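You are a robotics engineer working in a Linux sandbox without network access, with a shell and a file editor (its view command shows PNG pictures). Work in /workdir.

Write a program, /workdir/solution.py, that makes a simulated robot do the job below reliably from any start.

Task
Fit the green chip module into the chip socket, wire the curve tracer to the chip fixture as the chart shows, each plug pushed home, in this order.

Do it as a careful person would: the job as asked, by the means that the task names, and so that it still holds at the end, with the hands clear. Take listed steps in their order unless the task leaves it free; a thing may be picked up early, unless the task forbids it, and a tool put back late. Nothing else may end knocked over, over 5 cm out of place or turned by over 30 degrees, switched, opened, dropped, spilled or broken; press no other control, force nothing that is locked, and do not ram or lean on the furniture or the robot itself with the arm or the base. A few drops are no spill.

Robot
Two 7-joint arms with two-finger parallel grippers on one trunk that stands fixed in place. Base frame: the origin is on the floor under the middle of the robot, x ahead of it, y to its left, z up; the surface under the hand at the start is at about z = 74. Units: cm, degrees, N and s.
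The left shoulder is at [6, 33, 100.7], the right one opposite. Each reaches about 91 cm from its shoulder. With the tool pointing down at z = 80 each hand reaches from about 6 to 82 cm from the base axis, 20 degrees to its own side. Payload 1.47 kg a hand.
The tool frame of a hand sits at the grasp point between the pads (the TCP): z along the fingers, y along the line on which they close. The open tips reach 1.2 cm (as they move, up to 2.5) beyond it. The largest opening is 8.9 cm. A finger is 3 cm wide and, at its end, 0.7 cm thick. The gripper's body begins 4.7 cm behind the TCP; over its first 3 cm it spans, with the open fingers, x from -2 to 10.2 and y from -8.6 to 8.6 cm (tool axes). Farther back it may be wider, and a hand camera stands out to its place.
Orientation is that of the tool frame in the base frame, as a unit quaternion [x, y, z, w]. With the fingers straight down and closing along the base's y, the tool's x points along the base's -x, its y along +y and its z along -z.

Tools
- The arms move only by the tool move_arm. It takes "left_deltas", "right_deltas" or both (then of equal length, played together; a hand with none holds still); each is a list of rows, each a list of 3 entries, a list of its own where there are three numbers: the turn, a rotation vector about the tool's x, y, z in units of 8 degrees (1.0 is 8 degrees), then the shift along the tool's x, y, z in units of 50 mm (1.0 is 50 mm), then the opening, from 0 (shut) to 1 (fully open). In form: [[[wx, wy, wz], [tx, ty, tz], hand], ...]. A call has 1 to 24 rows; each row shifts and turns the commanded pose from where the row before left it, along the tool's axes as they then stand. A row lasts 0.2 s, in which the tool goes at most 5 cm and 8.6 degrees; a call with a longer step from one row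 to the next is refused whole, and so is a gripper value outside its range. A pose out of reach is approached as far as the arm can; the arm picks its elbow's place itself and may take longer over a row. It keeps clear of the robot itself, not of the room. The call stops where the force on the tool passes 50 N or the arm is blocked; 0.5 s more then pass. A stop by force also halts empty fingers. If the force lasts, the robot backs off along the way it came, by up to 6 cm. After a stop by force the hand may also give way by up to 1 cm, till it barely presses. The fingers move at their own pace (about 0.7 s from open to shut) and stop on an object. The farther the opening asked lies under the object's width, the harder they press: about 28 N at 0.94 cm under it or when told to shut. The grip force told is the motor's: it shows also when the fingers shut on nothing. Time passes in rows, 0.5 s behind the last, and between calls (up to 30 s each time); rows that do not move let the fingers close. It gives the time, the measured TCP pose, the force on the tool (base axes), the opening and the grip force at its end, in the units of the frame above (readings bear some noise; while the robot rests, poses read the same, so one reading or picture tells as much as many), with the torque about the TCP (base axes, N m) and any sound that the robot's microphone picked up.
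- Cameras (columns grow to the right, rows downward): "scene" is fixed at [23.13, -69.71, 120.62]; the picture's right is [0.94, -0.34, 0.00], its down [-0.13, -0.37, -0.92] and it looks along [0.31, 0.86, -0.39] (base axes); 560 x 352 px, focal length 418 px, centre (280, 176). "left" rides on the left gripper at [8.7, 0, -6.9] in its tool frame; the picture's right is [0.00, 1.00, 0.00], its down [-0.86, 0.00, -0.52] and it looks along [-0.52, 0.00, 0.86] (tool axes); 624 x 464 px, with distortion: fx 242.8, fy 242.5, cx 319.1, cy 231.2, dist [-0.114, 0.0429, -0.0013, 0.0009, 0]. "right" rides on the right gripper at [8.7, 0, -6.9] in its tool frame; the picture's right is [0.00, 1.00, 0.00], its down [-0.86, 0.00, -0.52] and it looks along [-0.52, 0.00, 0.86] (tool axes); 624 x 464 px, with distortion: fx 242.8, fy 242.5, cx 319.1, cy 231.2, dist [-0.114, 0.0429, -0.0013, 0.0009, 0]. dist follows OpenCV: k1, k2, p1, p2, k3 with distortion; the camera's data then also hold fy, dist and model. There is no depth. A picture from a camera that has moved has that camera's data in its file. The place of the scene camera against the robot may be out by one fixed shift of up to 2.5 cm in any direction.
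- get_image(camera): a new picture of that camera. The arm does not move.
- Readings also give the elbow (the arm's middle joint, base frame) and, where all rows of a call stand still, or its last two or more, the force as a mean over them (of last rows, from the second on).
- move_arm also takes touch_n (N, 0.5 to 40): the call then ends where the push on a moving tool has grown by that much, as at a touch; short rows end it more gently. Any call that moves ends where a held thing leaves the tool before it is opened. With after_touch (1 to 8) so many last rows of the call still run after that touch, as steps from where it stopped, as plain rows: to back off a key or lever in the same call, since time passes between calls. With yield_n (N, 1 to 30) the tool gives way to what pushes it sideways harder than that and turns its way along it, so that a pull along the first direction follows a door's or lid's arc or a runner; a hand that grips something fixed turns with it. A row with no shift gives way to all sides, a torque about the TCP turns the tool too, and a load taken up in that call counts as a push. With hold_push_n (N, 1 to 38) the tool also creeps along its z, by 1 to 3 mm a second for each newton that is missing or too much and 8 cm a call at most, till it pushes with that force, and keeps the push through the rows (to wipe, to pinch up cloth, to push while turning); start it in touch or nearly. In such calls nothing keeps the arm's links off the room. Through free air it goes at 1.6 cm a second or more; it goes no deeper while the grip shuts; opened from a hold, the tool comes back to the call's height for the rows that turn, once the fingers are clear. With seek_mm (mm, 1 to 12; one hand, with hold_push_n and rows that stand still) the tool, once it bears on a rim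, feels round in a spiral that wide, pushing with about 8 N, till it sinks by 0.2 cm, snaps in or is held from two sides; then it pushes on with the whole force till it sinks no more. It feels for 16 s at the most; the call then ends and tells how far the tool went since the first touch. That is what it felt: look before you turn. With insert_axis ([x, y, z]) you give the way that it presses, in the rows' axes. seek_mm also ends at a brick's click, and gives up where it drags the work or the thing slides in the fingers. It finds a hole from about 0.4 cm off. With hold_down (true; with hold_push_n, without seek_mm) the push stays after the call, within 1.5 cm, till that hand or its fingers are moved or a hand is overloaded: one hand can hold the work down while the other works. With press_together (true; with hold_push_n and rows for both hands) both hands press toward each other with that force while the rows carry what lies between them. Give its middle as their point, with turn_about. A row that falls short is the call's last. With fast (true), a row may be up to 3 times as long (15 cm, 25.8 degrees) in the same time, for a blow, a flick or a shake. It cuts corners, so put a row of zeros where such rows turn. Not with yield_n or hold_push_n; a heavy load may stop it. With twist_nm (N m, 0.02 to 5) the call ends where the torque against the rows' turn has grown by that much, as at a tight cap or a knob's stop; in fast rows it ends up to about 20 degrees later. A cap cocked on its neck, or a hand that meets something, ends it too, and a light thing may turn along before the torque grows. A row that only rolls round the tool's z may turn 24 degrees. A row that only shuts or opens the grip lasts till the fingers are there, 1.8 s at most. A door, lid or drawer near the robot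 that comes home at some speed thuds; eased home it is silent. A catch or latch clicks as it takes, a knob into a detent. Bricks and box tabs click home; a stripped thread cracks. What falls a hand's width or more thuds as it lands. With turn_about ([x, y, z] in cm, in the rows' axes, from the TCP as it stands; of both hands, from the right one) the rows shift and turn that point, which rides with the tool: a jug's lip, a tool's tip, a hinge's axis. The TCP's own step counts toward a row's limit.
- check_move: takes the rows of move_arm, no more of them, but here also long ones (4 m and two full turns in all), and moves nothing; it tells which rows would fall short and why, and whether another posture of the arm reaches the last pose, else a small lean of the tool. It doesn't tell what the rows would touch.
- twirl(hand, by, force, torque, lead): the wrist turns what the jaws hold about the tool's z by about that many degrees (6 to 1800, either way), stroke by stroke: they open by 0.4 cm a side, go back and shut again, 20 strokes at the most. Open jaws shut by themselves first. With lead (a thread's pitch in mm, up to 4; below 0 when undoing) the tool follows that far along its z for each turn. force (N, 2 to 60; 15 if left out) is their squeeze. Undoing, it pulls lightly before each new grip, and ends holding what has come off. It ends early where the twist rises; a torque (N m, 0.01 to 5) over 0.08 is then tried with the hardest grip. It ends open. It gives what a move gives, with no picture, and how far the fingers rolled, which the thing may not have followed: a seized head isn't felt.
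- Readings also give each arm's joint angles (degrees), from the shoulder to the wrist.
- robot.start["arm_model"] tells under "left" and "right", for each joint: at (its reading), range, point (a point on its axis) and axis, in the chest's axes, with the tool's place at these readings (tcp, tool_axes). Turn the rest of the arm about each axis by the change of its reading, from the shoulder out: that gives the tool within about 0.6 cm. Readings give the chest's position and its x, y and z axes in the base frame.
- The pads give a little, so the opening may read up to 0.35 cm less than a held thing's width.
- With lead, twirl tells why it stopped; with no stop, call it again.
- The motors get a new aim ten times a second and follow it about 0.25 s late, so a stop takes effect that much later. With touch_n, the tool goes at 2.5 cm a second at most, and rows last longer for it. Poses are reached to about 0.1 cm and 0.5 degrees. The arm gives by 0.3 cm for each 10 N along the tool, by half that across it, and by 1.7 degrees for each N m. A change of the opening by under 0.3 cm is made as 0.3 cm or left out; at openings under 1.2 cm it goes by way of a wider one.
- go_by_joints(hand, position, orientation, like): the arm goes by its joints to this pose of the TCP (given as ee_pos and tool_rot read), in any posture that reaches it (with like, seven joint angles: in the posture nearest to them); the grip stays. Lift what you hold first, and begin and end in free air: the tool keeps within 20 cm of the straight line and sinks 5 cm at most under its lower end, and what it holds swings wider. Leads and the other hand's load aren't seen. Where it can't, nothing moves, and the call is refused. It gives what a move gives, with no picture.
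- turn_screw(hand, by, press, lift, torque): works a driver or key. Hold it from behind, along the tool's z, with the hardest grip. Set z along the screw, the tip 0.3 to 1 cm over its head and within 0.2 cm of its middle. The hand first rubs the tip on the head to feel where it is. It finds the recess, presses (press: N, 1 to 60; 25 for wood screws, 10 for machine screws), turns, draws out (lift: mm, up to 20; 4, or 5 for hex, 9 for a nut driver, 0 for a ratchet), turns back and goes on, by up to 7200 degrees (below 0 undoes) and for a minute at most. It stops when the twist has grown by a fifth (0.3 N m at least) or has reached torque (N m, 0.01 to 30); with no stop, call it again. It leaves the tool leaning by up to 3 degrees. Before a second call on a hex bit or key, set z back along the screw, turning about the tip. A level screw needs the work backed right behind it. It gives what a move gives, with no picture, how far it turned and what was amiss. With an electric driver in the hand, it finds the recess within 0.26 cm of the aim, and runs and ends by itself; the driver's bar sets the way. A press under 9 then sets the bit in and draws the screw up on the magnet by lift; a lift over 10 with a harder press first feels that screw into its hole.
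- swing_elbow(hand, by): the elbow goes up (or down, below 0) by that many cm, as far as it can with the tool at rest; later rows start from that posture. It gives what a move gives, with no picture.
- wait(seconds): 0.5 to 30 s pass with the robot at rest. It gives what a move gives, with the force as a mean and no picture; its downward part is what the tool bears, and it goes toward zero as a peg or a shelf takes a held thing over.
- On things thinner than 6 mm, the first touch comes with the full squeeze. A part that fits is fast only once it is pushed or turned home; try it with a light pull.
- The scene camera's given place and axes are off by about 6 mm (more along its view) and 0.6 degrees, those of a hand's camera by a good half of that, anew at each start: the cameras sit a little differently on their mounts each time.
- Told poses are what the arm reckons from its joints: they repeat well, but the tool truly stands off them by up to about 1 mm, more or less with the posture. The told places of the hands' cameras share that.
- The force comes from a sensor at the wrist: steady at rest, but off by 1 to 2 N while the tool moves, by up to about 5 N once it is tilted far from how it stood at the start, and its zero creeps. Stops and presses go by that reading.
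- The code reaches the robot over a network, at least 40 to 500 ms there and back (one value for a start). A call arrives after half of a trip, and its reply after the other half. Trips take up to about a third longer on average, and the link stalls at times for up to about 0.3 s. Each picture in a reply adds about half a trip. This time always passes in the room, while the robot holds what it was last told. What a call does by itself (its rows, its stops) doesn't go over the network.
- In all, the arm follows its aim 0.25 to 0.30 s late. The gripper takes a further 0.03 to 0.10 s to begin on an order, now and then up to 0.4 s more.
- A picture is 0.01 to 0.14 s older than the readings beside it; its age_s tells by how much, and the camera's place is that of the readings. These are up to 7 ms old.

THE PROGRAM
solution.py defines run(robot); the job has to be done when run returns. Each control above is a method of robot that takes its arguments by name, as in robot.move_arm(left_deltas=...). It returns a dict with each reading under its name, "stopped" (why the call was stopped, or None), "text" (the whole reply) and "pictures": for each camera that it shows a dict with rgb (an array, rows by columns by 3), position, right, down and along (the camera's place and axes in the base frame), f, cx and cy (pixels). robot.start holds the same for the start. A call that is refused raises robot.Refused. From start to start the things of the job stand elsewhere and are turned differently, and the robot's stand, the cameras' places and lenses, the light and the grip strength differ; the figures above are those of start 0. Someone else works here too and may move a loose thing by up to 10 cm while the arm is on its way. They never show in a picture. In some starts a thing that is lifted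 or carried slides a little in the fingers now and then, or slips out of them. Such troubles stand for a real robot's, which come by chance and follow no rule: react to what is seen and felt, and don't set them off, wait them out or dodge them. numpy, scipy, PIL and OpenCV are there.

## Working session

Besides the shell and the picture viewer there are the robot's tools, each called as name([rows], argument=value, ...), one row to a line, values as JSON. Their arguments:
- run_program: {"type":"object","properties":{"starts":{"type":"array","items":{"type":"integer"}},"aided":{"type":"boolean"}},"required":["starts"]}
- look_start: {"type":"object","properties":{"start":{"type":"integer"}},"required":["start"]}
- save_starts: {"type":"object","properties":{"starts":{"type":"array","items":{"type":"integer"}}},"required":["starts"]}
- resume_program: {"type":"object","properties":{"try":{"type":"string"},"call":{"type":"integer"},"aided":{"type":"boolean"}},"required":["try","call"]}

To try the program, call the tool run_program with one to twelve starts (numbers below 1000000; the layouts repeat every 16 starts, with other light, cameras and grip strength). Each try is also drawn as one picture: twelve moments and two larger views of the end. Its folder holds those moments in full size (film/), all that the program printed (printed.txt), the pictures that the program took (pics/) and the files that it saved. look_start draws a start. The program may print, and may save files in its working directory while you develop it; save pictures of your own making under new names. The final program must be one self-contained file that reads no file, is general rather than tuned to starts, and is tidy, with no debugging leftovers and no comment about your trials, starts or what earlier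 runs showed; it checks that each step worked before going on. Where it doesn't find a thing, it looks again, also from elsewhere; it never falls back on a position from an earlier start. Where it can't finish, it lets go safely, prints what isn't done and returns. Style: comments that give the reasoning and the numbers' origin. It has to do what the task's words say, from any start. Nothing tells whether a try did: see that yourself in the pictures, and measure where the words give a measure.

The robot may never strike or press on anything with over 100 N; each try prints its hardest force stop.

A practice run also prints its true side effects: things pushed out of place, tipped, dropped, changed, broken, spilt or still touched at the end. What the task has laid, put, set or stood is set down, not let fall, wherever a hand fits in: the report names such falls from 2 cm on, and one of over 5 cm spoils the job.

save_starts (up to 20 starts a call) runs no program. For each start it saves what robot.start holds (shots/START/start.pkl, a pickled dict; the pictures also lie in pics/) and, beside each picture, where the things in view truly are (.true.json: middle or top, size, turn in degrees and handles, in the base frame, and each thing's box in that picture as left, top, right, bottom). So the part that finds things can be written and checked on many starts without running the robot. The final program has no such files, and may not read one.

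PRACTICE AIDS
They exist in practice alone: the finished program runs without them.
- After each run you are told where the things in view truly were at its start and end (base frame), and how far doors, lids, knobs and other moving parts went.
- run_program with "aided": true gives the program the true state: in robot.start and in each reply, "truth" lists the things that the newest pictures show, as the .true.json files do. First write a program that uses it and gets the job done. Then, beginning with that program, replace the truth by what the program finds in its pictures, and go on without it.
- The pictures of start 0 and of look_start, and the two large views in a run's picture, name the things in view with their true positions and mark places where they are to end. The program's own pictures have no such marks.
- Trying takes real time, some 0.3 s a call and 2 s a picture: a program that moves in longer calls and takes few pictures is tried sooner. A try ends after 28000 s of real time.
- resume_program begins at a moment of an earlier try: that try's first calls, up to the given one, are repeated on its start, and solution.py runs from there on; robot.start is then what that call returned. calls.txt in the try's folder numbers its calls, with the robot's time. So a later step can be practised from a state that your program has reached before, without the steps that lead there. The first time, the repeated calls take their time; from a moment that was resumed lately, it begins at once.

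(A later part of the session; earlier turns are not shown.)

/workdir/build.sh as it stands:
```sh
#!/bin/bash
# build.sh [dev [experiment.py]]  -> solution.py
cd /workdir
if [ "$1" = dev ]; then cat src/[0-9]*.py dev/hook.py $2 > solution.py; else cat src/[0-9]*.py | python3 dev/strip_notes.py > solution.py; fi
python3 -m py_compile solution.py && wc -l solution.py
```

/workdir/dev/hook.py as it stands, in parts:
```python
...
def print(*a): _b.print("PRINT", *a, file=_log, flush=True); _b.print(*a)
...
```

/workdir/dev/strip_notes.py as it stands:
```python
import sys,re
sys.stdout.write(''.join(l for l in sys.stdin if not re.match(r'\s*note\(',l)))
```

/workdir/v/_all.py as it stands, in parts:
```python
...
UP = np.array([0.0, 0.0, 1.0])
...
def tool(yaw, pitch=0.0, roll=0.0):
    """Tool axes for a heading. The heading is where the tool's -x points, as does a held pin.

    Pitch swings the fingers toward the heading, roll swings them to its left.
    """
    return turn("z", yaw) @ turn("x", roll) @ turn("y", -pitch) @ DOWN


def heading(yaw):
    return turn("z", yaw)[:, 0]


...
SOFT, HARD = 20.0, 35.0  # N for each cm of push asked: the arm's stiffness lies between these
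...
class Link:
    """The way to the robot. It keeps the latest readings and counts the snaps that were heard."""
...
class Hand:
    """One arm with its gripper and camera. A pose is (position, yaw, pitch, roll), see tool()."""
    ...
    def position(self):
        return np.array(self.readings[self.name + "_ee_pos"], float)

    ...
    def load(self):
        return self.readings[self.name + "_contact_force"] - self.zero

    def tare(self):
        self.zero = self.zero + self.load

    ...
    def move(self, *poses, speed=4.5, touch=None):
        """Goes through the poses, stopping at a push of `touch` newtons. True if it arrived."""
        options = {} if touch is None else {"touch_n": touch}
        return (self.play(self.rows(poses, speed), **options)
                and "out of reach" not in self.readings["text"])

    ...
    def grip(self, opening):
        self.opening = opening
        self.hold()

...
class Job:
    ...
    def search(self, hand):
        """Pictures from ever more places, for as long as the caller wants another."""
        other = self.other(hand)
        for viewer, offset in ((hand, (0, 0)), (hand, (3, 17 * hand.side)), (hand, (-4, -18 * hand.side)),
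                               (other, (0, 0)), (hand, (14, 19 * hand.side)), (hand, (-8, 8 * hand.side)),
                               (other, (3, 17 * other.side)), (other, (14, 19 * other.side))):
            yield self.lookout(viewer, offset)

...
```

```bash
cd /workdir; cat > dev/t_push.py <<'EOF'
import re,sys,glob
run=sys.argv[1]
for f in sorted(glob.glob(f'/workdir/runs/{run}_start*/log.txt')):
    s=f.split('start')[1].split('/')[0]
    if len(sys.argv)>2 and s not in sys.argv[2:]: continue
    out=[];seq=[];held=False;again=False
    for l in open(f):
        if '# push again' in l: again=True
        if '# held down' in l and seq: held=True
        m=re.search(r'\] ([LR]) \S*(push_on|enter)\S* .* F \[([^]]*)\]',l)
        if m:
            F=[float(v) for v in m.group(3).split(',')]
            if 'snap' in l.partition('heard')[2]: seq.append(('S',F,m.group(1)))
            else: seq.append(('',F,m.group(1)))
        if '# home' in l:
            ok='True' in l; d=float(l.split('depth')[1].split()[0])
            pre=[-F[0] for t,F,h in seq if not t]; 
            post=[-F[0] for t,F,h in seq if t]
            if seq: out.append(f"{seq[-1][2]}{'a' if again else ''}{'H' if held else ''}{'+' if ok else '-'}{max(pre or [0]):.0f}/{(post or [0])[0]:.0f}@{d:.1f}")
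            seq=[];held=False;again=False
    print(s,' '.join(out))
EOF
python3 dev/t_push.py 014; W=170 ./lg 014 65 82 135 | grep -v "press/\|check" | cut -d' ' -f3- | sed 's/ask.do.//; s/ j \[.*\]//'
```

```text
65 LH-36/0@2.9 LaH+33/36@2.9 L-8/0@0.2 LH+28/22@2.1 LH-33/0@2.7 LaH-38/0@2.9 RH+30/29@2.3 RH+24/21@2.2 R+10/9@1.6 R+12/11@1.6 R+15/12@1.6
66 LH+16/14@1.7 L+12/10@1.7 L+17/18@1.7 L+9/12@1.8 R+13/13@1.7 R+13/13@1.7 RH+15/15@2.0 R+15/14@1.7 R+13/15@1.8
67 LH+20/16@1.3 L+15/14@1.3 L+11/10@1.5 L+11/8@1.5 LH+14/-0@1.9 RH+25/26@2.5 R+11/11@1.7 RH+14/12@2.0 R+14/12@1.5
68 LH+30/34@2.7 L+17/20@1.2 L+18/17@1.6 L+17/13@1.4 R+9/9@1.5 R+10/11@1.7 R+12/9@1.6 R+13/14@1.6 R+15/12@1.5
69 L+11/10@1.6 LH+42/36@3.3 LH+26/30@2.6 LH+22/23@2.3 LH+17/-0@2.1 R+9/10@1.6 R+9/8@1.6 RH+24/19@2.5 R+8/10@1.8
70 L+15/12@1.4 L+20/17@1.5 L+8/8@1.4 L+15/13@1.5 L+12/13@1.5 R+14/17@1.8 R+9/9@1.7 RH+26/23@2.8 R+10/11@1.7 R+16/14@1.7
72 L+9/8@1.6 L+22/17@1.7 L+15/13@1.6 L+12/9@1.6 L+11/10@1.6 RH+29/30@2.6 R+13/13@1.7 RH+20/18@2.4 RH-25/0@2.9 RH+27/23@3.0 R+18/15@1.6
73 L+13/12@1.5 L+8/10@1.3 LH+24/24@2.2 L+8/8@1.4 RH+35/29@2.8 RH+26/24@2.2 RH+26/25@2.6 R+11/10@1.5 R+15/14@1.4
74 L+9/9@1.2 L+12/14@1.5 L+21/16@1.3 L+13/16@1.4 R+9/7@1.5 RH+25/22@2.9 RH+26/23@2.9 R+11/9@1.5
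76 L+24/20@1.3 L+15/15@1.4 L+14/15@1.4 L+16/18@1.3 R+12/9@1.6 R+9/9@1.6 RH+23/20@2.4 R+10/11@1.6 R+9/8@1.5
78 LH+21/25@1.3 L+18/17@1.2 L+14/16@1.4 L+14/12@1.1 RH-37/0@3.3 Ra+9/9@1.6 RH-22/0@-0.8 Ra+21/15@1.2 R+14/13@1.6
79 LH-25/0@2.7 La+13/13@1.4 L+12/9@1.6 L+16/14@1.5 L+10/12@1.5 R+17/17@1.9 RH+28/29@2.5 R+8/8@1.6 RH+19/20@2.1 R+9/11@1.6
L feel_along/push_on 2  [51.86, 10.46, 80.23] F [-4.6, 1.3, 2.7] w 1.22  
L feel_along/push_on 2  [51.96, 10.46, 80.25] F [-8.2, 1.3, 2.8] w 1.22  
L enter/connect 4 {'hold_push_n': 8, 'seek_mm': 5, 'insert_axis': [-1, 0, 0]} [52.68, 10.42, 80.36] F [-1.2, 0.3, -0.3] w 1.22 ST
# seek to 0.82 [-0.   0.1 -0. ]
L feel_along/push_on 2  [52.68, 10.42, 80.36] F [-6.1, 0.7, 2.4] w 1.22  
L feel_along/push_on 2  [52.7, 10.43, 80.38] F [-12.2, 1.8, 4.3] w 1.22  
L feel_along/push_on 2  [52.72, 10.43, 80.38] F [-16.6, 2.0, 5.1] w 1.22  
L feel_along/push_on 2  [52.81, 10.39, 80.36] F [-16.5, 0.1, 0.0] w 1.22  
L feel_along/push_on 2  [53.01, 10.34, 80.33] F [-16.9, -1.6, -0.5] w 1.22  
L feel_along/push_on 2  [53.17, 10.26, 80.31] F [-19.2, -0.7, 1.3] w 1.22  
L feel_along/push_on 2  [53.69, 10.07, 80.25] F [-11.6, -5.4, -7.0] w 1.22  
# sliding 1.7706621013639934 [-12.1  -5.5  -7.2]
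R travel/held_down/__enter__ 4  [42.42, -17.45, 99.5] F [0.0, -0.2, -0.1] w 0.0  
R unwind/held_down/__enter__/push_home/co 0  [42.32, -17.48, 99.46] F [0.1, -0.3, 0.1] w 0.0  
R held_down/__enter__/push_home 24  [63.26, 6.96, 90.5] F [-0.6, -0.7, -1.6] w 0.0  
R held_down/__enter__/push_home 2  [63.15, 7.07, 85.69] F [-0.5, -1.1, -1.7] w 0.0  
R held_down/__enter__ 6 {'touch_n': 4} [63.25, 6.98, 84.73] F [-0.5, -0.9, -1.1] w 0.0 STOP 
# held down [  8.01 -10.63   8.  ] [-99.53 -51.81   0.69] [-0.6 -0.3 26.4]
L feel_along/push_on 2  [53.83, 10.02, 80.24] F [-5.0, 1.4, 3.6] w 1.22  
L feel_along/push_on 2  [53.85, 10.02, 80.26] F [-10.2, 2.0, 2.8] w 1.22  
L feel_along/push_on 2  [53.87, 10.02, 80.27] F [-14.6, 2.2, 3.5] w 1.22  
L feel_along/push_on 2  [53.9, 10.02, 80.27] F [-16.8, -0.4, 1.7] w 1.22  
L feel_along/push_on 2  [53.92, 10.02, 80.27] F [-23.0, 2.0, 5.1] w 1.22  
L feel_along/push_on 2  [53.95, 10.02, 80.27] F [-26.6, 0.6, 2.1] w 1.22  
L feel_along/push_on 2  [53.96, 10.0, 80.27] F [-29.6, 1.4, 2.2] w 1.22  
L feel_along/push_on 2  [54.01, 10.01, 80.28] F [-33.4, 1.6, 2.3] w 1.22  
L feel_along/push_on 2  [54.38, 10.02, 80.29] F [-29.5, -0.8, -1.3] w 1.22  
L feel_along/push_on 2  [54.41, 10.01, 80.3] F [-36.3, 0.9, 2.7] w 1.22  
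L feel_along/push_on 2  [54.92, 9.93, 80.24] F [-32.2, -1.3, -1.3] w 1.3  
# home False depth 2.91 [-32.7  -1.4  -1.5] [-0.    0.62  0.35]
L feel_along/finish 3  [54.98, 9.92, 80.24] F [-21.1, -3.0, -3.3] w 1.3  
L feel_along/finish 3  [54.98, 9.92, 80.24] F [-12.6, -3.0, -7.1] w 1.3  
L feel_along/finish 4  [54.96, 9.93, 80.24] F [-3.7, -3.1, -6.9] w 1.3  
L feel_along/finish 4  [54.94, 9.93, 80.24] F [0.6, -2.4, -6.1] w 1.22  
L feel_along/finish 3  [54.92, 9.93, 80.24] F [5.5, -2.1, -4.3] w 1.22  
L feel_along/finish 3  [54.88, 9.93, 80.24] F [13.1, -2.0, -3.4] w 1.22  
L finish/push_home 1  [54.88, 9.92, 80.25] F [4.1, 0.4, 2.1] w 1.22  
L grip/finish/push_home 1  [54.86, 9.93, 80.3] F [0.2, 0.2, 0.2] w 2.2  
R held_down/__exit__/push_home 24  [42.04, -17.23, 98.18] F [0.3, -0.4, 0.2] w 0.0  
R held_down/__exit__/push_home 3  [41.99, -17.1, 98.18] F [0.3, -0.2, 0.2] w 0.0  
R unwind/held_down/__exit__/push_home/con 0  [42.38, -17.49, 99.48] F [0.1, -0.6, 0.0] w 0.0  
L travel/inspect/connect 4  [51.08, 13.98, 88.69] F [0.0, -0.1, 0.7] w 2.23  
19 left ask/inspect/connect
# inspect curve tracer 4 black 3.15 [ 0.79 -0.56  2.53]
# push again 4 3.15
R make_way/travel/push_again 2  [42.34, -19.76, 99.51] F [-0.3, -0.4, 0.2] w 0.0  
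```

```bash
cd /workdir; cat > dev/x_jam.py <<'EOF'

MODE = "plain"
def experiment(robot):
    link = Link(robot)
    hand = min((Hand(link, n) for n in ("left", "right")), key=lambda h: h.position[2])
    hand.opening = 0
    hand.tare()
    t0 = np.array(link.readings[hand.name + "_wrist_torque"])
    a0, p0 = hand.angles, hand.position
    ahead = heading(a0[0]); side = heading(a0[0] + 90)
    pin = np.array([-2.9, 0, 2.05])
    def moment():
        t = (np.array(link.readings[hand.name + "_wrist_torque"]) - t0) * 100
        return t - np.cross(hand.axes @ pin, hand.load)
    def show(tag):
        B = np.array([ahead, side, UP])
        print(tag, "d", B @ (hand.position - p0), "F", B @ hand.load, "M", (B @ moment()).round(0), "ang", hand.angles - a0, "snap" * link.snaps)
    show("start")
    if MODE == "regrip":
        hand.grip(1.8); show("open"); hand.grip(0); show("shut")
    for k in range(12):
        if link.snaps or (hand.position - p0) @ ahead > 1.25: break
        step = 0.3 * ahead
        sideways = hand.load - ahead * (hand.load @ ahead)
        goal = hand.position + step + np.clip(sideways / SOFT, -0.3, 0.3)
        if MODE == "plain":
            hand.move((goal,), speed=0.2)
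        else:
            hand.move((goal, *a0), speed=0.2)
        show(k)
EOF
./build.sh dev dev/x_jam.py; for s in 68 69 79 73; do grep -n -B1 -A1 "# sliding" runs/014_start$s/log.txt | head -1 | cut -c1-60; awk '/enter\/connect/{l=$0} /# sliding/{print substr(l,1,150); exit}' runs/014_start$s/log.txt; done
```

```text
1690 solution.py
132-106 [167/265] L ask/do/feel_along/push_on 2  [64.07, 10.
99 [159/248] L ask/do/enter/connect 4 {'hold_push_n': 8, 'seek_mm': 5, 'insert_axis': [-1, 0, 0]} [62.88, 10.45, 80.3] F [-1.5, 0.1, -0.3] w 1.25 j [1
127-100 [171/262] L ask/do/feel_along/push_on 2  [53.56, 25.
92 [160/236] L ask/do/enter/connect 6 {'touch_n': 4} [52.02, 25.4, 80.23] F [-0.9, 1.5, -0.8] w 1.25 j [114, -49, -105, -140]  
173-139 [256/355] L ask/do/feel_along/push_on 2  [63.72, 25.
134 [250/342] L ask/do/enter/connect 4 {'hold_push_n': 8, 'seek_mm': 5, 'insert_axis': [-1, 0, 0]} [62.98, 25.49, 80.28] F [-0.5, 0.6, -0.1] w 1.25 j 
202-157 [225/446] L ask/do/feel_along/push_on 2  [53.84, 18.
150 [218/429] L ask/do/enter/connect 4 {'hold_push_n': 8, 'seek_mm': 5, 'insert_axis': [-1, 0, 0]} [52.75, 18.55, 80.26] F [-0.8, 0.7, -0.2] w 1.24 j 
```

resume_program(try="014_start65", call=68, aided=true)

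```text
start 65: the program ran to its end; ended at 123 s after 8 calls; force stops 0; side effects: w black lead a is still touched; picture: runs/016_start65/film.png
truly, at the start (base frame, cm): green chip module middle [45.3, -36.5, 74.9], turned 54.0 degrees; chip socket top [57.3, -10.0, 82.2], turned -92.0 degrees; blue test lead middle [37.7, 13.0, 74.3]; blue test plug middle [35.1, 39.8, 74.6], turned 11.0 degrees; blue test plug middle [39.9, -14.0, 74.6], turned -165.0 degrees; red test lead middle [33.0, 4.5, 74.2]; red test plug middle [34.8, 31.5, 74.6], turned 179.0 degrees; red test plug middle [30.7, -22.4, 74.6], turned -4.0 degrees; green test lead middle [40.0, -2.7, 74.2]; green test plug middle [41.8, 24.3, 74.6], turned 175.0 degrees; green test plug middle [38.3, -29.7, 74.6], turned -2.0 degrees; black test lead middle [48.9, -8.1, 74.2]; black test plug middle [45.7, 18.8, 74.6], turned 165.0 degrees; black test plug middle [52.4, -34.9, 74.6], turned 147.0 degrees; yellow test lead middle [49.1, 12.9, 74.2]; yellow test plug middle [47.7, 39.9, 74.6], turned 5.0 degrees
truly, at the end (base frame, cm): green chip module middle [57.2, -10.0, 83.1], turned 88.0 degrees; chip socket top [57.3, -10.0, 82.2], turned -92.0 degrees; blue test lead middle [37.7, 13.0, 74.3]; blue test plug middle [35.1, 39.8, 74.6], turned 11.0 degrees; blue test plug middle [39.9, -14.0, 74.6], turned -165.0 degrees; red test lead middle [33.0, 4.5, 74.2]; red test plug middle [34.8, 31.5, 74.6], turned 179.0 degrees; red test plug middle [30.7, -22.4, 74.6], turned -4.0 degrees; green test lead middle [40.0, -2.7, 74.2]; green test plug middle [41.8, 24.3, 74.6], turned 169.0 degrees; green test plug middle [38.3, -29.7, 74.6], turned 3.0 degrees; black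 test lead middle [45.0, -5.5, 75.0]; black test plug middle [55.0, 9.6, 78.2], turned -85.0 degrees; black test plug middle [51.3, -29.8, 74.6], turned -165.0 degrees; yellow test lead middle [49.1, 12.9, 74.2]; yellow test plug middle [47.7, 39.9, 74.6], turned 5.0 degrees
start d [0. 0. 0.] F [0. 0. 0.] M [0. 0. 0.] ang [0. 0. 0.] 
0 d [0. 0. 0.] F [-5.1   0.31  2.8 ] M [  1. -10.   3.] ang [-0.11 -0.11  0.11] 
1 d [ 0.02 -0.    0.02] F [-10.29   2.52   4.4 ] M [ -4. -13.  -0.] ang [-0.08 -0.45  0.23] 
2 d [0.04 0.01 0.03] F [-14.5    1.13   3.6 ] M [  0. -17.   6.] ang [-0.15 -0.91  0.23] 
3 d [0.07 0.01 0.03] F [-17.1    0.74   1.6 ] M [ -1. -16.   9.] ang [-0.1  -1.49  0.34] 
4 d [ 0.39 -0.11 -0.01] F [-14.21  -2.77  -1.9 ] M [ 2. -7. 16.] ang [-0.31 -1.7   0.21] 
5 d [ 0.65 -0.2  -0.06] F [-13.11  -2.47  -4.3 ] M [ -1. -17.  25.] ang [-0.2  -1.59  0.21] 
6 d [ 0.9  -0.3  -0.15] F [-18.1   -0.56   2.2 ] M [-1. -3. 16.] ang [-0.19 -1.71  0.21] 
7 d [ 1.44 -0.47 -0.2 ] F [-11.51  -3.87  -2.9 ] M [-4.  8. 36.] ang [ 0.15 -1.63 -0.  ]
```

```bash
cd /workdir; sed -i 's/^MODE = .*/MODE = "angle"/' dev/x_jam.py; ./build.sh dev dev/x_jam.py
```

```text
1690 solution.py
```

resume_program(try="014_start65", call=68)

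```text
start 65: the program ran to its end; ended at 124 s after 8 calls; force stops 0; side effects: w black lead a is still touched; picture: runs/017_start65/film.png
truly, at the start (base frame, cm): green chip module middle [45.3, -36.5, 74.9], turned 54.0 degrees; chip socket top [57.3, -10.0, 82.2], turned -92.0 degrees; blue test lead middle [37.7, 13.0, 74.3]; blue test plug middle [35.1, 39.8, 74.6], turned 11.0 degrees; blue test plug middle [39.9, -14.0, 74.6], turned -165.0 degrees; red test lead middle [33.0, 4.5, 74.2]; red test plug middle [34.8, 31.5, 74.6], turned 179.0 degrees; red test plug middle [30.7, -22.4, 74.6], turned -4.0 degrees; green test lead middle [40.0, -2.7, 74.2]; green test plug middle [41.8, 24.3, 74.6], turned 175.0 degrees; green test plug middle [38.3, -29.7, 74.6], turned -2.0 degrees; black test lead middle [48.9, -8.1, 74.2]; black test plug middle [45.7, 18.8, 74.6], turned 165.0 degrees; black test plug middle [52.4, -34.9, 74.6], turned 147.0 degrees; yellow test lead middle [49.1, 12.9, 74.2]; yellow test plug middle [47.7, 39.9, 74.6], turned 5.0 degrees
truly, at the end (base frame, cm): green chip module middle [57.2, -10.0, 83.1], turned 88.0 degrees; chip socket top [57.3, -10.0, 82.2], turned -92.0 degrees; blue test lead middle [37.7, 13.0, 74.3]; blue test plug middle [35.1, 39.8, 74.6], turned 11.0 degrees; blue test plug middle [39.9, -14.0, 74.6], turned -165.0 degrees; red test lead middle [33.0, 4.5, 74.2]; red test plug middle [34.8, 31.5, 74.6], turned 179.0 degrees; red test plug middle [30.7, -22.4, 74.6], turned -4.0 degrees; green test lead middle [40.0, -2.7, 74.2]; green test plug middle [41.8, 24.3, 74.6], turned 169.0 degrees; green test plug middle [38.3, -29.7, 74.6], turned 2.0 degrees; black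 test lead middle [45.1, -5.5, 75.0]; black test plug middle [55.0, 9.5, 78.2], turned -86.0 degrees; black test plug middle [51.4, -29.8, 74.6], turned -165.0 degrees; yellow test lead middle [49.1, 12.9, 74.2]; yellow test plug middle [47.7, 39.9, 74.6], turned 5.0 degrees
start d [0. 0. 0.] F [0. 0. 0.] M [0. 0. 0.] ang [0. 0. 0.] 
0 d [0. 0. 0.] F [-5.    0.41  2.8 ] M [-1. -7.  3.] ang [-0.11 -0.11  0.11] 
1 d [ 0.02 -0.    0.02] F [-10.29   2.52   4.4 ] M [ -4. -13.  -0.] ang [-0.08 -0.45  0.23] 
2 d [0.02 0.01 0.02] F [-14.     0.93   3.  ] M [  1. -13.   1.] ang [ 0.07 -0.7  -0.12] 
3 d [ 0.09 -0.01  0.  ] F [-16.5    0.34   1.3 ] M [-1. -6.  2.] ang [ 0.02 -0.23  0.11] 
4 d [ 0.44 -0.12 -0.03] F [-13.61  -2.37  -2.  ] M [ 1. -2. 14.] ang [ 0.03 -0.35  0.  ] 
5 d [ 0.57 -0.19 -0.07] F [-17.1   -0.26   1.4 ] M [-3.  2. 10.] ang [-0.14  0.24 -0.  ] 
6 d [ 1.14 -0.37 -0.12] F [-11.01  -4.38  -3.3 ] M [-2. -1. 36.] ang [ 0.23  0.09 -0.46] 
7 d [ 1.39 -0.51 -0.12] F [-13.41  -2.37  -0.6 ] M [-6.  6. 44.] ang [ 0.49 -0.28  0.01]
```

```bash
cd /workdir; sed -i 's/^MODE = .*/MODE = "regrip"/' dev/x_jam.py; ./build.sh dev dev/x_jam.py
```

```text
1690 solution.py
```

resume_program(try="014_start65", call=68)

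```text
start 65: the program ran to its end; ended at 126 s after 10 calls; force stops 0; side effects: w black lead a is still touched; picture: runs/018_start65/film.png
truly, at the start (base frame, cm): green chip module middle [45.3, -36.5, 74.9], turned 54.0 degrees; chip socket top [57.3, -10.0, 82.2], turned -92.0 degrees; blue test lead middle [37.7, 13.0, 74.3]; blue test plug middle [35.1, 39.8, 74.6], turned 11.0 degrees; blue test plug middle [39.9, -14.0, 74.6], turned -165.0 degrees; red test lead middle [33.0, 4.5, 74.2]; red test plug middle [34.8, 31.5, 74.6], turned 179.0 degrees; red test plug middle [30.7, -22.4, 74.6], turned -4.0 degrees; green test lead middle [40.0, -2.7, 74.2]; green test plug middle [41.8, 24.3, 74.6], turned 175.0 degrees; green test plug middle [38.3, -29.7, 74.6], turned -2.0 degrees; black test lead middle [48.9, -8.1, 74.2]; black test plug middle [45.7, 18.8, 74.6], turned 165.0 degrees; black test plug middle [52.4, -34.9, 74.6], turned 147.0 degrees; yellow test lead middle [49.1, 12.9, 74.2]; yellow test plug middle [47.7, 39.9, 74.6], turned 5.0 degrees
truly, at the end (base frame, cm): green chip module middle [57.2, -10.0, 83.1], turned 88.0 degrees; chip socket top [57.3, -10.0, 82.2], turned -92.0 degrees; blue test lead middle [37.7, 13.0, 74.3]; blue test plug middle [35.1, 39.8, 74.6], turned 11.0 degrees; blue test plug middle [39.9, -14.0, 74.6], turned -165.0 degrees; red test lead middle [33.0, 4.5, 74.2]; red test plug middle [34.8, 31.5, 74.6], turned 179.0 degrees; red test plug middle [30.7, -22.4, 74.6], turned -4.0 degrees; green test lead middle [40.0, -2.7, 74.2]; green test plug middle [41.8, 24.3, 74.6], turned 169.0 degrees; green test plug middle [38.3, -29.7, 74.6], turned 3.0 degrees; black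 test lead middle [45.0, -5.5, 75.0]; black test plug middle [54.9, 9.6, 78.2], turned -87.0 degrees; black test plug middle [51.3, -29.8, 74.6], turned -165.0 degrees; yellow test lead middle [49.1, 12.9, 74.2]; yellow test plug middle [47.7, 39.9, 74.6], turned 5.0 degrees
start d [0. 0. 0.] F [0. 0. 0.] M [0. 0. 0.] ang [0. 0. 0.] 
open d [ 0.01 -0.    0.01] F [ 1.3 -0.4  0.5] M [ 0.  1. -0.] ang [0. 0. 0.] 
shut d [ 0.    0.   -0.01] F [ 1.2 -0.4  0.5] M [ 0.  1. -0.] ang [-0.    0.    0.11] 
0 d [0. 0. 0.] F [-6.2   1.41  3.9 ] M [-3. -9.  1.] ang [ 0.02 -0.23  0.11] 
1 d [0.01 0.01 0.01] F [-9.4   1.02  2.7 ] M [ -2. -13.   6.] ang [-0.07 -0.45 -0.  ] 
2 d [ 0.02 -0.    0.01] F [-13.     0.63   3.1 ] M [-1. -3.  1.] ang [-0.07 -0.45  0.11] 
3 d [0.02 0.01 0.01] F [-18.6    1.74   3.  ] M [ -3. -10.   2.] ang [-0.06 -0.57 -0.  ] 
4 d [ 0.37 -0.12 -0.03] F [-13.41  -2.97  -2.8 ] M [ 1. -6. 15.] ang [-0.23  0.02 -0.  ] 
5 d [ 0.6  -0.22 -0.04] F [-16.    -0.66   0.  ] M [-6.  2.  4.] ang [ 0.14 -0.25 -0.24] 
6 d [ 1.11 -0.38 -0.11] F [-9.71 -4.48 -3.8 ] M [-0.  7. 25.] ang [ 0.35 -0.03 -0.12] 
7 d [ 1.26 -0.44 -0.13] F [-15.2   -1.87   1.6 ] M [-0.  4. 44.] ang [0.44 0.19 0.  ]
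```

```bash
cd /workdir; cat > dev/t_prof.py <<'EOF'
import re,sys,glob,numpy as np
run=sys.argv[1]
for s in sys.argv[2:]:
    f=f'/workdir/runs/{run}_start{s}/log.txt'
    seq=[];first='';col=''
    for l in open(f):
        m=re.search(r'# (\w+) wide',l)
        if m: col=m.group(1)
        if '# touch at' in l: first=l.split()[3]
        if '# held down' in l and seq: seq.append('H')
        m=re.search(r'\] ([LR]) \S*(push_on|enter)\S* .*?\[([^]]*)\] F \[([^]]*)\]',l.replace("[-1, 0, 0]",""))
        if m:
            P=np.array([float(v) for v in m.group(3).split(',')]);F=[float(v) for v in m.group(4).split(',')]
            seq.append((P,F,'snap' in l.partition('heard')[2],m.group(1),'seek' in l))
        if '# home' in l:
            d=float(l.split('depth')[1].split()[0]); last=[q for q in seq if q!='H'][-1]
            txt=[]
            for q in seq:
                if q=='H': txt.append('H'); continue
                dd=d-(last[0][0]-q[0][0])
                if dd>-0.3: txt.append(f"{'k' if q[4] else ''}{dd:.2f}:{-q[1][0]:.0f}{'!' if q[2] else ''}")
            print(s,last[3],col[:3],' '.join(txt)); seq=[]
EOF
python3 dev/t_prof.py 014 65 69 73 76
```

```text
65 L bla -0.16:-2 -0.15:5 -0.05:8 k0.67:1 0.67:6 0.69:12 0.71:17 0.80:16 1.00:17 1.16:19 1.68:12 11.25:1 11.14:0 11.24:0 H 1.82:5 1.84:10 1.86:15 1.89:17 1.91:23 1.94:27 1.95:30 2.00:33 2.37:30 2.40:36 2.91:32
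65 L bla 1.23:7 1.25:11 1.26:14 1.47:13 1.76:15 11.58:1 11.65:0 11.53:0 H 1.80:6 1.81:9 1.83:16 1.85:16 1.87:23 1.90:26 1.92:29 2.04:31 2.20:33 2.65:27 2.94:36!
65 L gre -0.10:-1 -0.10:5 -0.01:8 k0.23:0
65 L gre -0.16:-2 -0.15:4 -0.06:7 k0.39:1 0.40:9 0.42:12 0.43:17 0.45:21 0.84:16 1.22:15 1.57:16 11.74:1 11.70:0 11.88:1 H 1.60:8 1.61:9 1.63:16 1.66:20 1.67:22 1.70:28 2.13:22!
65 L blu 0.37:-0 0.58:2 0.74:6 0.98:6 1.14:7 1.16:15 1.18:16 1.35:18 1.67:15 11.64:1 11.70:0 11.65:0 H 1.68:7 1.69:8 1.72:14 1.75:18 1.77:24 1.79:26 1.80:29 2.12:28 2.13:33 2.70:26
65 L blu 1.10:8 1.10:11 1.12:16 1.14:20 1.37:19 1.85:15 11.46:0 11.44:0 11.55:0 H 1.86:7 1.88:11 1.89:13 1.91:20 1.93:21 1.96:28 2.00:32 2.05:34 2.58:28 2.61:36 2.63:36 2.69:37 2.78:38 2.86:38
65 R red 0.29:3 0.40:6 0.66:6 0.85:7 0.97:13 1.02:15 1.18:17 1.42:16 1.68:18 11.56:-1 11.52:-1 11.56:-1 H 1.88:7 1.90:10 1.91:15 1.93:19 1.95:22 1.99:26 2.01:30 2.27:29!
65 R yel 0.41:-0 0.68:-0 0.89:2 1.22:2 1.44:5 1.56:8 1.61:10 11.78:-1 11.83:-1 11.80:-1 H 1.63:5 1.64:8 1.65:12 1.66:16 1.70:23 1.71:24 2.18:21!
65 R gre 0.44:2 0.73:3 0.99:3 1.12:8 1.20:10 1.55:9!
65 R blu 0.44:2 0.58:4 0.90:3 1.05:8 1.10:10 1.38:12 1.59:11!
65 R bla 0.41:2 0.71:3 0.92:5 1.03:9 1.11:12 1.20:15 1.60:12!
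69 L gre 0.48:2 0.67:4 1.02:3 1.19:7 1.29:11 1.60:10!
69 L bla 0.44:1 0.61:4 0.70:7 1.11:6 1.17:9 1.26:13 1.36:19 1.59:15 1.98:16 11.40:1 11.41:1 11.46:0 H 2.12:7 2.13:12 2.16:16 2.18:21 2.21:27 2.23:30 2.51:32 2.71:34 2.72:42 3.27:36!
69 L blu 0.41:-0 0.73:1 0.91:5 1.18:4 1.35:6 1.44:10 1.53:14 1.58:19 2.01:16 9.10:0 11.72:0 11.60:0 H 2.04:7 2.05:11 2.08:18 2.11:23 2.13:26 2.37:26 2.58:30!
69 L yel 0.41:0 0.64:4 0.79:8 1.12:5 1.24:10 1.33:13 1.43:19 1.86:14 9.24:0 11.97:-0 11.87:0 H 1.96:7 1.98:12 2.00:17 2.02:22 2.26:23!
69 L red 2.03:-0 2.03:-0 2.08:-0 H
69 R yel 0.27:0 0.50:1 0.69:3 0.99:3 1.10:5 1.20:6 1.40:9 1.64:10!
69 R gre 0.49:1 0.70:4 1.04:3 1.17:6 1.27:9 1.64:8!
69 R blu 0.48:1 0.58:5 0.72:8 1.05:6 1.14:11 1.21:15 1.92:7 10.24:-1 11.97:-1 12.00:-0 H 1.93:13 1.94:18 1.96:19 2.02:24 2.51:19!
69 R bla 0.50:0 0.71:2 0.93:2 1.21:4 1.35:8 1.55:8 1.77:10!
73 L bla 0.18:-0 0.36:2 0.58:4 0.79:4 1.00:8 1.08:10 1.19:13 1.53:12!
73 L blu 0.49:-0 0.60:2 0.73:5 0.92:7 1.10:8 1.34:10!
73 L gre -0.26:0 0.05:3 0.16:6 k0.72:1 0.72:6 0.74:11 0.76:14 0.80:19 1.17:18 1.56:16 1.81:16 9.01:-1 11.25:-1 11.30:-1 H 1.84:8 1.85:10 1.89:16 1.91:20 1.93:24 2.23:24!
73 L yel 0.42:-1 0.54:3 0.76:4 0.89:7 1.08:8 1.36:8!
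73 R red 0.28:3 0.39:6 0.68:6 0.85:8 0.94:12 1.01:16 1.16:18 1.39:17 1.82:14 10.96:-0 10.98:-1 11.16:-1 H 1.89:7 1.89:10 1.91:14 1.93:18 1.96:22 2.09:25 2.12:30 2.26:30 2.30:35 2.75:29!
73 R yel 0.28:4 0.39:8 0.73:7 0.84:10 0.93:14 1.00:17 1.28:15 1.70:13 11.59:-1 11.49:-0 11.52:-1 H 1.72:8 1.74:9 1.75:15 1.74:20 1.76:23 1.78:26 2.19:24!
73 R gre 0.34:4 0.50:7 0.75:5 0.96:9 1.03:13 1.26:12 1.49:14 1.90:10 8.48:-0 11.83:-1 11.89:-0 H 1.91:7 1.93:14 1.95:15 1.96:21 1.99:26 2.38:21 2.58:25!
73 R blu 0.41:3 0.69:4 0.94:4 1.06:9 1.17:11 1.54:10!
73 R bla 0.35:4 0.48:7 0.81:6 0.95:9 1.04:13 1.09:15 1.44:14!
76 L gre 0.16:-1 0.17:5 0.46:4 0.65:7 0.75:12 0.81:15 0.85:18 0.95:24 1.31:20!
76 L bla 0.25:0 0.27:5 0.51:4 0.68:7 0.81:11 0.92:12 1.15:15 1.36:15!
76 L yel 0.29:0 0.43:2 0.70:6 0.80:9 0.92:11 1.10:14 1.40:15!
76 L red 0.22:-2 0.21:5 0.45:5 0.67:9 0.74:10 0.89:16 1.07:15 1.32:18!
76 R red 0.40:2 0.58:5 0.90:3 1.04:7 1.11:9 1.23:12 1.61:9!
76 R yel 0.45:1 0.70:2 0.86:3 1.04:6 1.17:9 1.38:9 1.64:9!
76 R gre 0.31:4 0.44:7 0.79:6 0.87:9 0.99:15 1.06:16 1.42:13 1.74:15 5.55:0 10.76:-0 10.94:-0 H 1.92:3 1.93:10 1.95:14 1.97:18 2.00:23 2.37:20!
76 R blu 0.43:1 0.62:3 0.97:3 1.12:7 1.21:8 1.46:10 1.65:11!
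76 R bla 0.43:0 0.71:2 0.97:2 1.11:6 1.25:9 1.52:8!
```

```bash
cd /workdir; cat > dev/x_jam.py <<'EOF'

PLAN = [(0,0,0)]*2 + [(0,p,0) for p in (1,2,3,4,2,0,-1,-2,-3,-4,-2,0)] + [(y,0,0) for y in (1.5,3,0,-1.5,-3,0)] + [(0,0,r) for r in (5,10,0,-10,0,10,0)]
def experiment(robot):
    link = Link(robot)
    hand = min((Hand(link, n) for n in ("left", "right")), key=lambda h: h.position[2])
    hand.opening = 0
    hand.tare()
    t0 = np.array(link.readings[hand.name + "_wrist_torque"])
    a0 = hand.angles
    ahead = heading(a0[0]); side = heading(a0[0] + 90)
    pin = np.array([-3.0, 0, 2.05])
    p0 = hand.position + hand.axes @ pin
    def moment():
        t = (np.array(link.readings[hand.name + "_wrist_torque"]) - t0) * 100
        return t - np.cross(hand.axes @ pin, hand.load)
    def show(tag):
        B = np.array([ahead, side, UP])
        print(tag, B @ (hand.position + hand.axes @ pin - p0), (B @ hand.load).round(0), (B @ moment()).round(0), (hand.angles - a0).round(1), "snap" * link.snaps)
    for da in PLAN:
        if link.snaps or (hand.position + hand.axes @ pin - p0) @ ahead > 1.25: break
        a = a0 + da
        goal = hand.position + hand.axes @ pin - tool(*a) @ pin + np.clip((hand.load + 10.5 * ahead) / 25, -0.3, 0.3)
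        hand.move((goal, *a), speed=0.2)
        show(da)
EOF
./build.sh dev dev/x_jam.py
```

```text
1684 solution.py
```

resume_program(try="014_start65", call=68)

```text
start 65: the program ran to its end; ended at 144 s after 27 calls; force stops 0; side effects: w black lead a is still touched; picture: runs/019_start65/film.png
truly, at the start (base frame, cm): green chip module middle [45.3, -36.5, 74.9], turned 54.0 degrees; chip socket top [57.3, -10.0, 82.2], turned -92.0 degrees; blue test lead middle [37.7, 13.0, 74.3]; blue test plug middle [35.1, 39.8, 74.6], turned 11.0 degrees; blue test plug middle [39.9, -14.0, 74.6], turned -165.0 degrees; red test lead middle [33.0, 4.5, 74.2]; red test plug middle [34.8, 31.5, 74.6], turned 179.0 degrees; red test plug middle [30.7, -22.4, 74.6], turned -4.0 degrees; green test lead middle [40.0, -2.7, 74.2]; green test plug middle [41.8, 24.3, 74.6], turned 175.0 degrees; green test plug middle [38.3, -29.7, 74.6], turned -2.0 degrees; black test lead middle [48.9, -8.1, 74.2]; black test plug middle [45.7, 18.8, 74.6], turned 165.0 degrees; black test plug middle [52.4, -34.9, 74.6], turned 147.0 degrees; yellow test lead middle [49.1, 12.9, 74.2]; yellow test plug middle [47.7, 39.9, 74.6], turned 5.0 degrees
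truly, at the end (base frame, cm): green chip module middle [57.2, -10.0, 83.1], turned 88.0 degrees; chip socket top [57.3, -10.0, 82.2], turned -92.0 degrees; blue test lead middle [37.7, 13.0, 74.3]; blue test plug middle [35.1, 39.8, 74.6], turned 11.0 degrees; blue test plug middle [39.9, -14.0, 74.6], turned -165.0 degrees; red test lead middle [33.0, 4.5, 74.2]; red test plug middle [34.8, 31.5, 74.6], turned 179.0 degrees; red test plug middle [30.7, -22.4, 74.6], turned -4.0 degrees; green test lead middle [40.0, -2.7, 74.2]; green test plug middle [41.8, 24.3, 74.6], turned 169.0 degrees; green test plug middle [38.3, -29.7, 74.6], turned 2.0 degrees; black test lead middle [44.7, -5.5, 75.0]; black test plug middle [53.9, 10.0, 78.1], turned -84.0 degrees; black test plug middle [51.4, -29.8, 74.6], turned -166.0 degrees; yellow test lead middle [49.1, 12.9, 74.2]; yellow test plug middle [47.7, 39.9, 74.6], turned 5.0 degrees
(0, 0, 0) [-0.   -0.   -0.01] [-5.  0.  3.] [-1. -7.  3.] [-0.1 -0.1  0.1] 
(0, 0, 0) [-0.01  0.   -0.01] [-8.  1.  3.] [ -1. -11.   3.] [-0.1 -0.5  0.2] 
(0, 1, 0) [ 0.01 -0.01 -0.01] [-9.  1.  2.] [-3.  0. -2.] [ 0.1  0.7 -0.2] 
(0, 2, 0) [ 0.03 -0.   -0.03] [-9.  1.  1.] [-3.  2.  2.] [-0.1  1.8  0.1] 
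(0, 3, 0) [ 0.    0.01 -0.03] [-8. -1. -0.] [-3.  5.  0.] [-0.   2.9  0.1] 
(0, 4, 0) [-0.    0.   -0.04] [-10.   1.   2.] [-1. 28. -4.] [-0.1  3.7  0.1] 
(0, 2, 0) [ 0.01  0.   -0.03] [-11.   0.   1.] [-3.  4. -3.] [ 0.5  2.1 -0.4] 
(0, 0, 0) [ 0.02 -0.01  0.01] [-9. -1. -2.] [-2. -2.  3.] [-0.4  0.4 -0. ] 
(0, -1, 0) [ 0.01 -0.01  0.  ] [-10.   0.   0.] [-1. -4. -3.] [ 0.1 -0.7  0.2] 
(0, -2, 0) [ 0.02 -0.02 -0.05] [-11.   0.  -1.] [  0. -27.  -3.] [-0.  -2.1 -0.1] 
(0, -3, 0) [ 0.02 -0.02 -0.09] [-11.  -1.  -0.] [  1. -29.  11.] [-0.1 -2.9 -0. ] 
(0, -4, 0) [ 0.06 -0.03 -0.14] [-11.   0.   0.] [  3. -28.   5.] [ 0.1 -4.2 -0.2] 
(0, -2, 0) [ 0.05 -0.03 -0.14] [-10.   0.  -0.] [-3. -0. -0.] [ 0.  -2.8  0.2] 
(0, 0, 0) [ 0.06 -0.03 -0.2 ] [-8. -2. -2.] [ 0.  4. -0.] [ 0.1  0.2 -0.4] 
(1.5, 0, 0) [ 0.1  -0.03 -0.18] [-12.   1.   1.] [-0. 10. -8.] [1.4 0.1 0.4] 
(3, 0, 0) [ 0.1  -0.02 -0.18] [-9. -0. -0.] [  5.  20. -31.] [ 2.7 -0.4  0. ] 
(0, 0, 0) [ 0.08 -0.02 -0.17] [-11.  -0.   0.] [-1. 13.  4.] [ 0.3  0.3 -0.1] 
(-1.5, 0, 0) [ 0.09  0.   -0.19] [-11.  -0.   0.] [-2.  5. 14.] [-1.  -0.  -0.1] 
(-3, 0, 0) [ 0.12 -0.04 -0.16] [-11.  -0.   1.] [-3. 11. 31.] [-2.6 -0.2 -0. ] 
(0, 0, 0) [ 0.12 -0.03 -0.18] [-11.   2.   0.] [ 2.  2. -1.] [-0.8  0.3  0.2] 
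(0, 0, 5) [ 0.14  0.01 -0.18] [-10.  -0.  -1.] [-2.  2. -3.] [ 0.1 -0.1  5.1] 
(0, 0, 10) [ 0.11 -0.   -0.19] [-11.  -0.   0.] [-9. -1.  1.] [ 0.2  0.  10. ] 
(0, 0, 0) [ 0.14 -0.01 -0.16] [-11.  -0.   0.] [-3.  4. -1.] [-0.1 -0.1  0.1] 
(0, 0, -10) [ 0.13 -0.06 -0.15] [-7. -0. -2.] [ 4. 10. -1.] [ -0.3   0.4 -10.1] 
(0, 0, 0) [ 0.2  -0.02 -0.17] [-12.   2.   1.] [3. 3. 1.] [-0.   0.   0.1] 
(0, 0, 10) [ 0.21 -0.02 -0.18] [-10.  -0.  -1.] [-3.  1. -2.] [-0.  -0.1  9.9] 
(0, 0, 0) [ 0.25 -0.01 -0.18] [-10.   0.   0.] [ 1.  7. -2.] [ 0.2 -0.   0.1]
```

```bash
cd /workdir; cat > dev/x_jam.py <<'EOF'

def experiment(robot):
    link = Link(robot)
    hand = min((Hand(link, n) for n in ("left", "right")), key=lambda h: h.position[2])
    hand.opening = 0
    hand.tare()
    a0 = hand.angles
    ahead = heading(a0[0]); side = heading(a0[0] + 90)
    pin = np.array([-3.0, 0, 2.05])
    p0 = hand.position + hand.axes @ pin
    out = []
    for k in range(26):
        if link.snaps or (hand.position + hand.axes @ pin - p0) @ ahead > 1.5: break
        a = a0 + [0, 0.5, 10 * (-1) ** k * (k > 1)]
        here = hand.position + hand.axes @ pin
        goal = here + np.clip((hand.load + min(8 + 0.5 * k, 16) * ahead) / 25, -0.3, 0.3)
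        hand.move(*[(p - tool(*b) @ pin, *b) for p, b in zip(np.linspace(here, goal, 5)[1:], np.linspace(hand.angles, a, 5)[1:])])
        out.append("%.2f:%.0f(%.0f,%.0f)%s" % ((hand.position + hand.axes @ pin - p0) @ ahead, -hand.load @ ahead, hand.load @ side, hand.load[2], "!" * link.snaps))
    print(" ".join(out))
EOF
./build.sh dev dev/x_jam.py
```

```text
1679 solution.py
```

resume_program(try="014_start65", call=68)

```text
start 65: the program ran to its end; ended at 135 s after 13 calls; force stops 0; side effects: w black lead a is still touched; picture: runs/020_start65/film.png
truly, at the start (base frame, cm): green chip module middle [45.3, -36.5, 74.9], turned 54.0 degrees; chip socket top [57.3, -10.0, 82.2], turned -92.0 degrees; blue test lead middle [37.7, 13.0, 74.3]; blue test plug middle [35.1, 39.8, 74.6], turned 11.0 degrees; blue test plug middle [39.9, -14.0, 74.6], turned -165.0 degrees; red test lead middle [33.0, 4.5, 74.2]; red test plug middle [34.8, 31.5, 74.6], turned 179.0 degrees; red test plug middle [30.7, -22.4, 74.6], turned -4.0 degrees; green test lead middle [40.0, -2.7, 74.2]; green test plug middle [41.8, 24.3, 74.6], turned 175.0 degrees; green test plug middle [38.3, -29.7, 74.6], turned -2.0 degrees; black test lead middle [48.9, -8.1, 74.2]; black test plug middle [45.7, 18.8, 74.6], turned 165.0 degrees; black test plug middle [52.4, -34.9, 74.6], turned 147.0 degrees; yellow test lead middle [49.1, 12.9, 74.2]; yellow test plug middle [47.7, 39.9, 74.6], turned 5.0 degrees
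truly, at the end (base frame, cm): green chip module middle [57.2, -10.0, 83.1], turned 88.0 degrees; chip socket top [57.3, -10.0, 82.2], turned -92.0 degrees; blue test lead middle [37.7, 13.0, 74.3]; blue test plug middle [35.1, 39.8, 74.6], turned 11.0 degrees; blue test plug middle [39.9, -14.0, 74.6], turned -165.0 degrees; red test lead middle [33.0, 4.5, 74.2]; red test plug middle [34.8, 31.5, 74.6], turned 179.0 degrees; red test plug middle [30.7, -22.4, 74.6], turned -4.0 degrees; green test lead middle [40.0, -2.7, 74.2]; green test plug middle [41.8, 24.3, 74.6], turned 169.0 degrees; green test plug middle [38.3, -29.7, 74.6], turned 3.0 degrees; black test lead middle [44.8, -5.5, 75.1]; black test plug middle [54.1, 10.0, 78.2], turned -112.0 degrees; black test plug middle [51.5, -29.9, 74.6], turned -166.0 degrees; yellow test lead middle [49.1, 12.9, 74.2]; yellow test plug middle [47.7, 39.9, 74.6], turned 5.0 degrees
-0.01:7(1,4) 0.01:5(0,2) -0.01:8(-1,1) 0.02:5(0,1) 0.06:10(2,1) 0.08:9(-0,0) 0.09:12(-0,2) 0.12:9(0,-1) 0.18:12(0,2) 0.24:9(-0,-1) 0.30:11(1,0) 0.38:10(-1,-2) 0.48:14(1,2)!
```

resume_program(try="014_start73", call=150)

```text
start 73: the program ran to its end; ended at 234 s after 11 calls; force stops 0; side effects: w green lead a is still touched; picture: runs/021_start73/film.png
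truly, at the start (base frame, cm): green chip module middle [47.4, -39.4, 74.9], turned 44.0 degrees; chip socket top [56.9, -12.3, 82.2], turned -88.0 degrees; blue test lead middle [34.1, 3.1, 74.2]; blue test plug middle [33.7, 30.2, 74.6], turned 1.0 degrees; blue test plug middle [34.4, -23.9, 74.6], turned -179.0 degrees; red test lead middle [40.0, 10.6, 74.2]; red test plug middle [45.1, 37.1, 74.6], turned 169.0 degrees; red test plug middle [35.1, -15.6, 74.6], turned -2.0 degrees; green test lead middle [39.6, 4.5, 74.3]; green test plug middle [38.4, 31.4, 74.6], turned -178.0 degrees; green test plug middle [40.3, -22.5, 74.6], turned 2.0 degrees; black test lead middle [45.1, -1.6, 74.2]; black test plug middle [44.3, 25.4, 74.6], turned 172.0 degrees; black test plug middle [45.9, -28.6, 74.6], turned 54.0 degrees; yellow test lead middle [50.8, 3.1, 74.2]; yellow test plug middle [51.3, 30.1, 74.6], turned 3.0 degrees
truly, at the end (base frame, cm): green chip module middle [56.9, -12.3, 83.1], turned 92.0 degrees; chip socket top [56.9, -12.3, 82.2], turned -88.0 degrees; blue test lead middle [36.6, 2.2, 75.1]; blue test plug middle [54.1, 14.3, 78.2], turned -89.0 degrees; blue test plug middle [34.2, -22.2, 74.6], turned -179.0 degrees; red test lead middle [40.0, 10.6, 74.2]; red test plug middle [45.0, 37.1, 74.6], turned 76.0 degrees; red test plug middle [35.0, -15.6, 74.6], turned 153.0 degrees; green test lead middle [39.8, 4.6, 75.1]; green test plug middle [53.9, 18.5, 78.2], turned 88.0 degrees; green test plug middle [40.3, -20.4, 74.6], turned -1.0 degrees; black test lead middle [44.6, 6.2, 76.2]; black test plug middle [54.0, 10.1, 78.2], turned -91.0 degrees; black test plug middle [44.2, -14.1, 74.6], turned 165.0 degrees; yellow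 test lead middle [50.8, 3.1, 74.2]; yellow test plug middle [51.3, 30.1, 74.6], turned 10.0 degrees
-0.01:4(0,2) -0.01:9(1,5) 0.04:8(-1,1) 0.04:6(-1,-0) 0.07:12(0,2) 0.09:7(0,-2) 0.13:11(-1,1) 0.15:10(0,1) 0.18:11(-0,1) 0.29:8(1,-1) 0.40:11(-1,1)!
```

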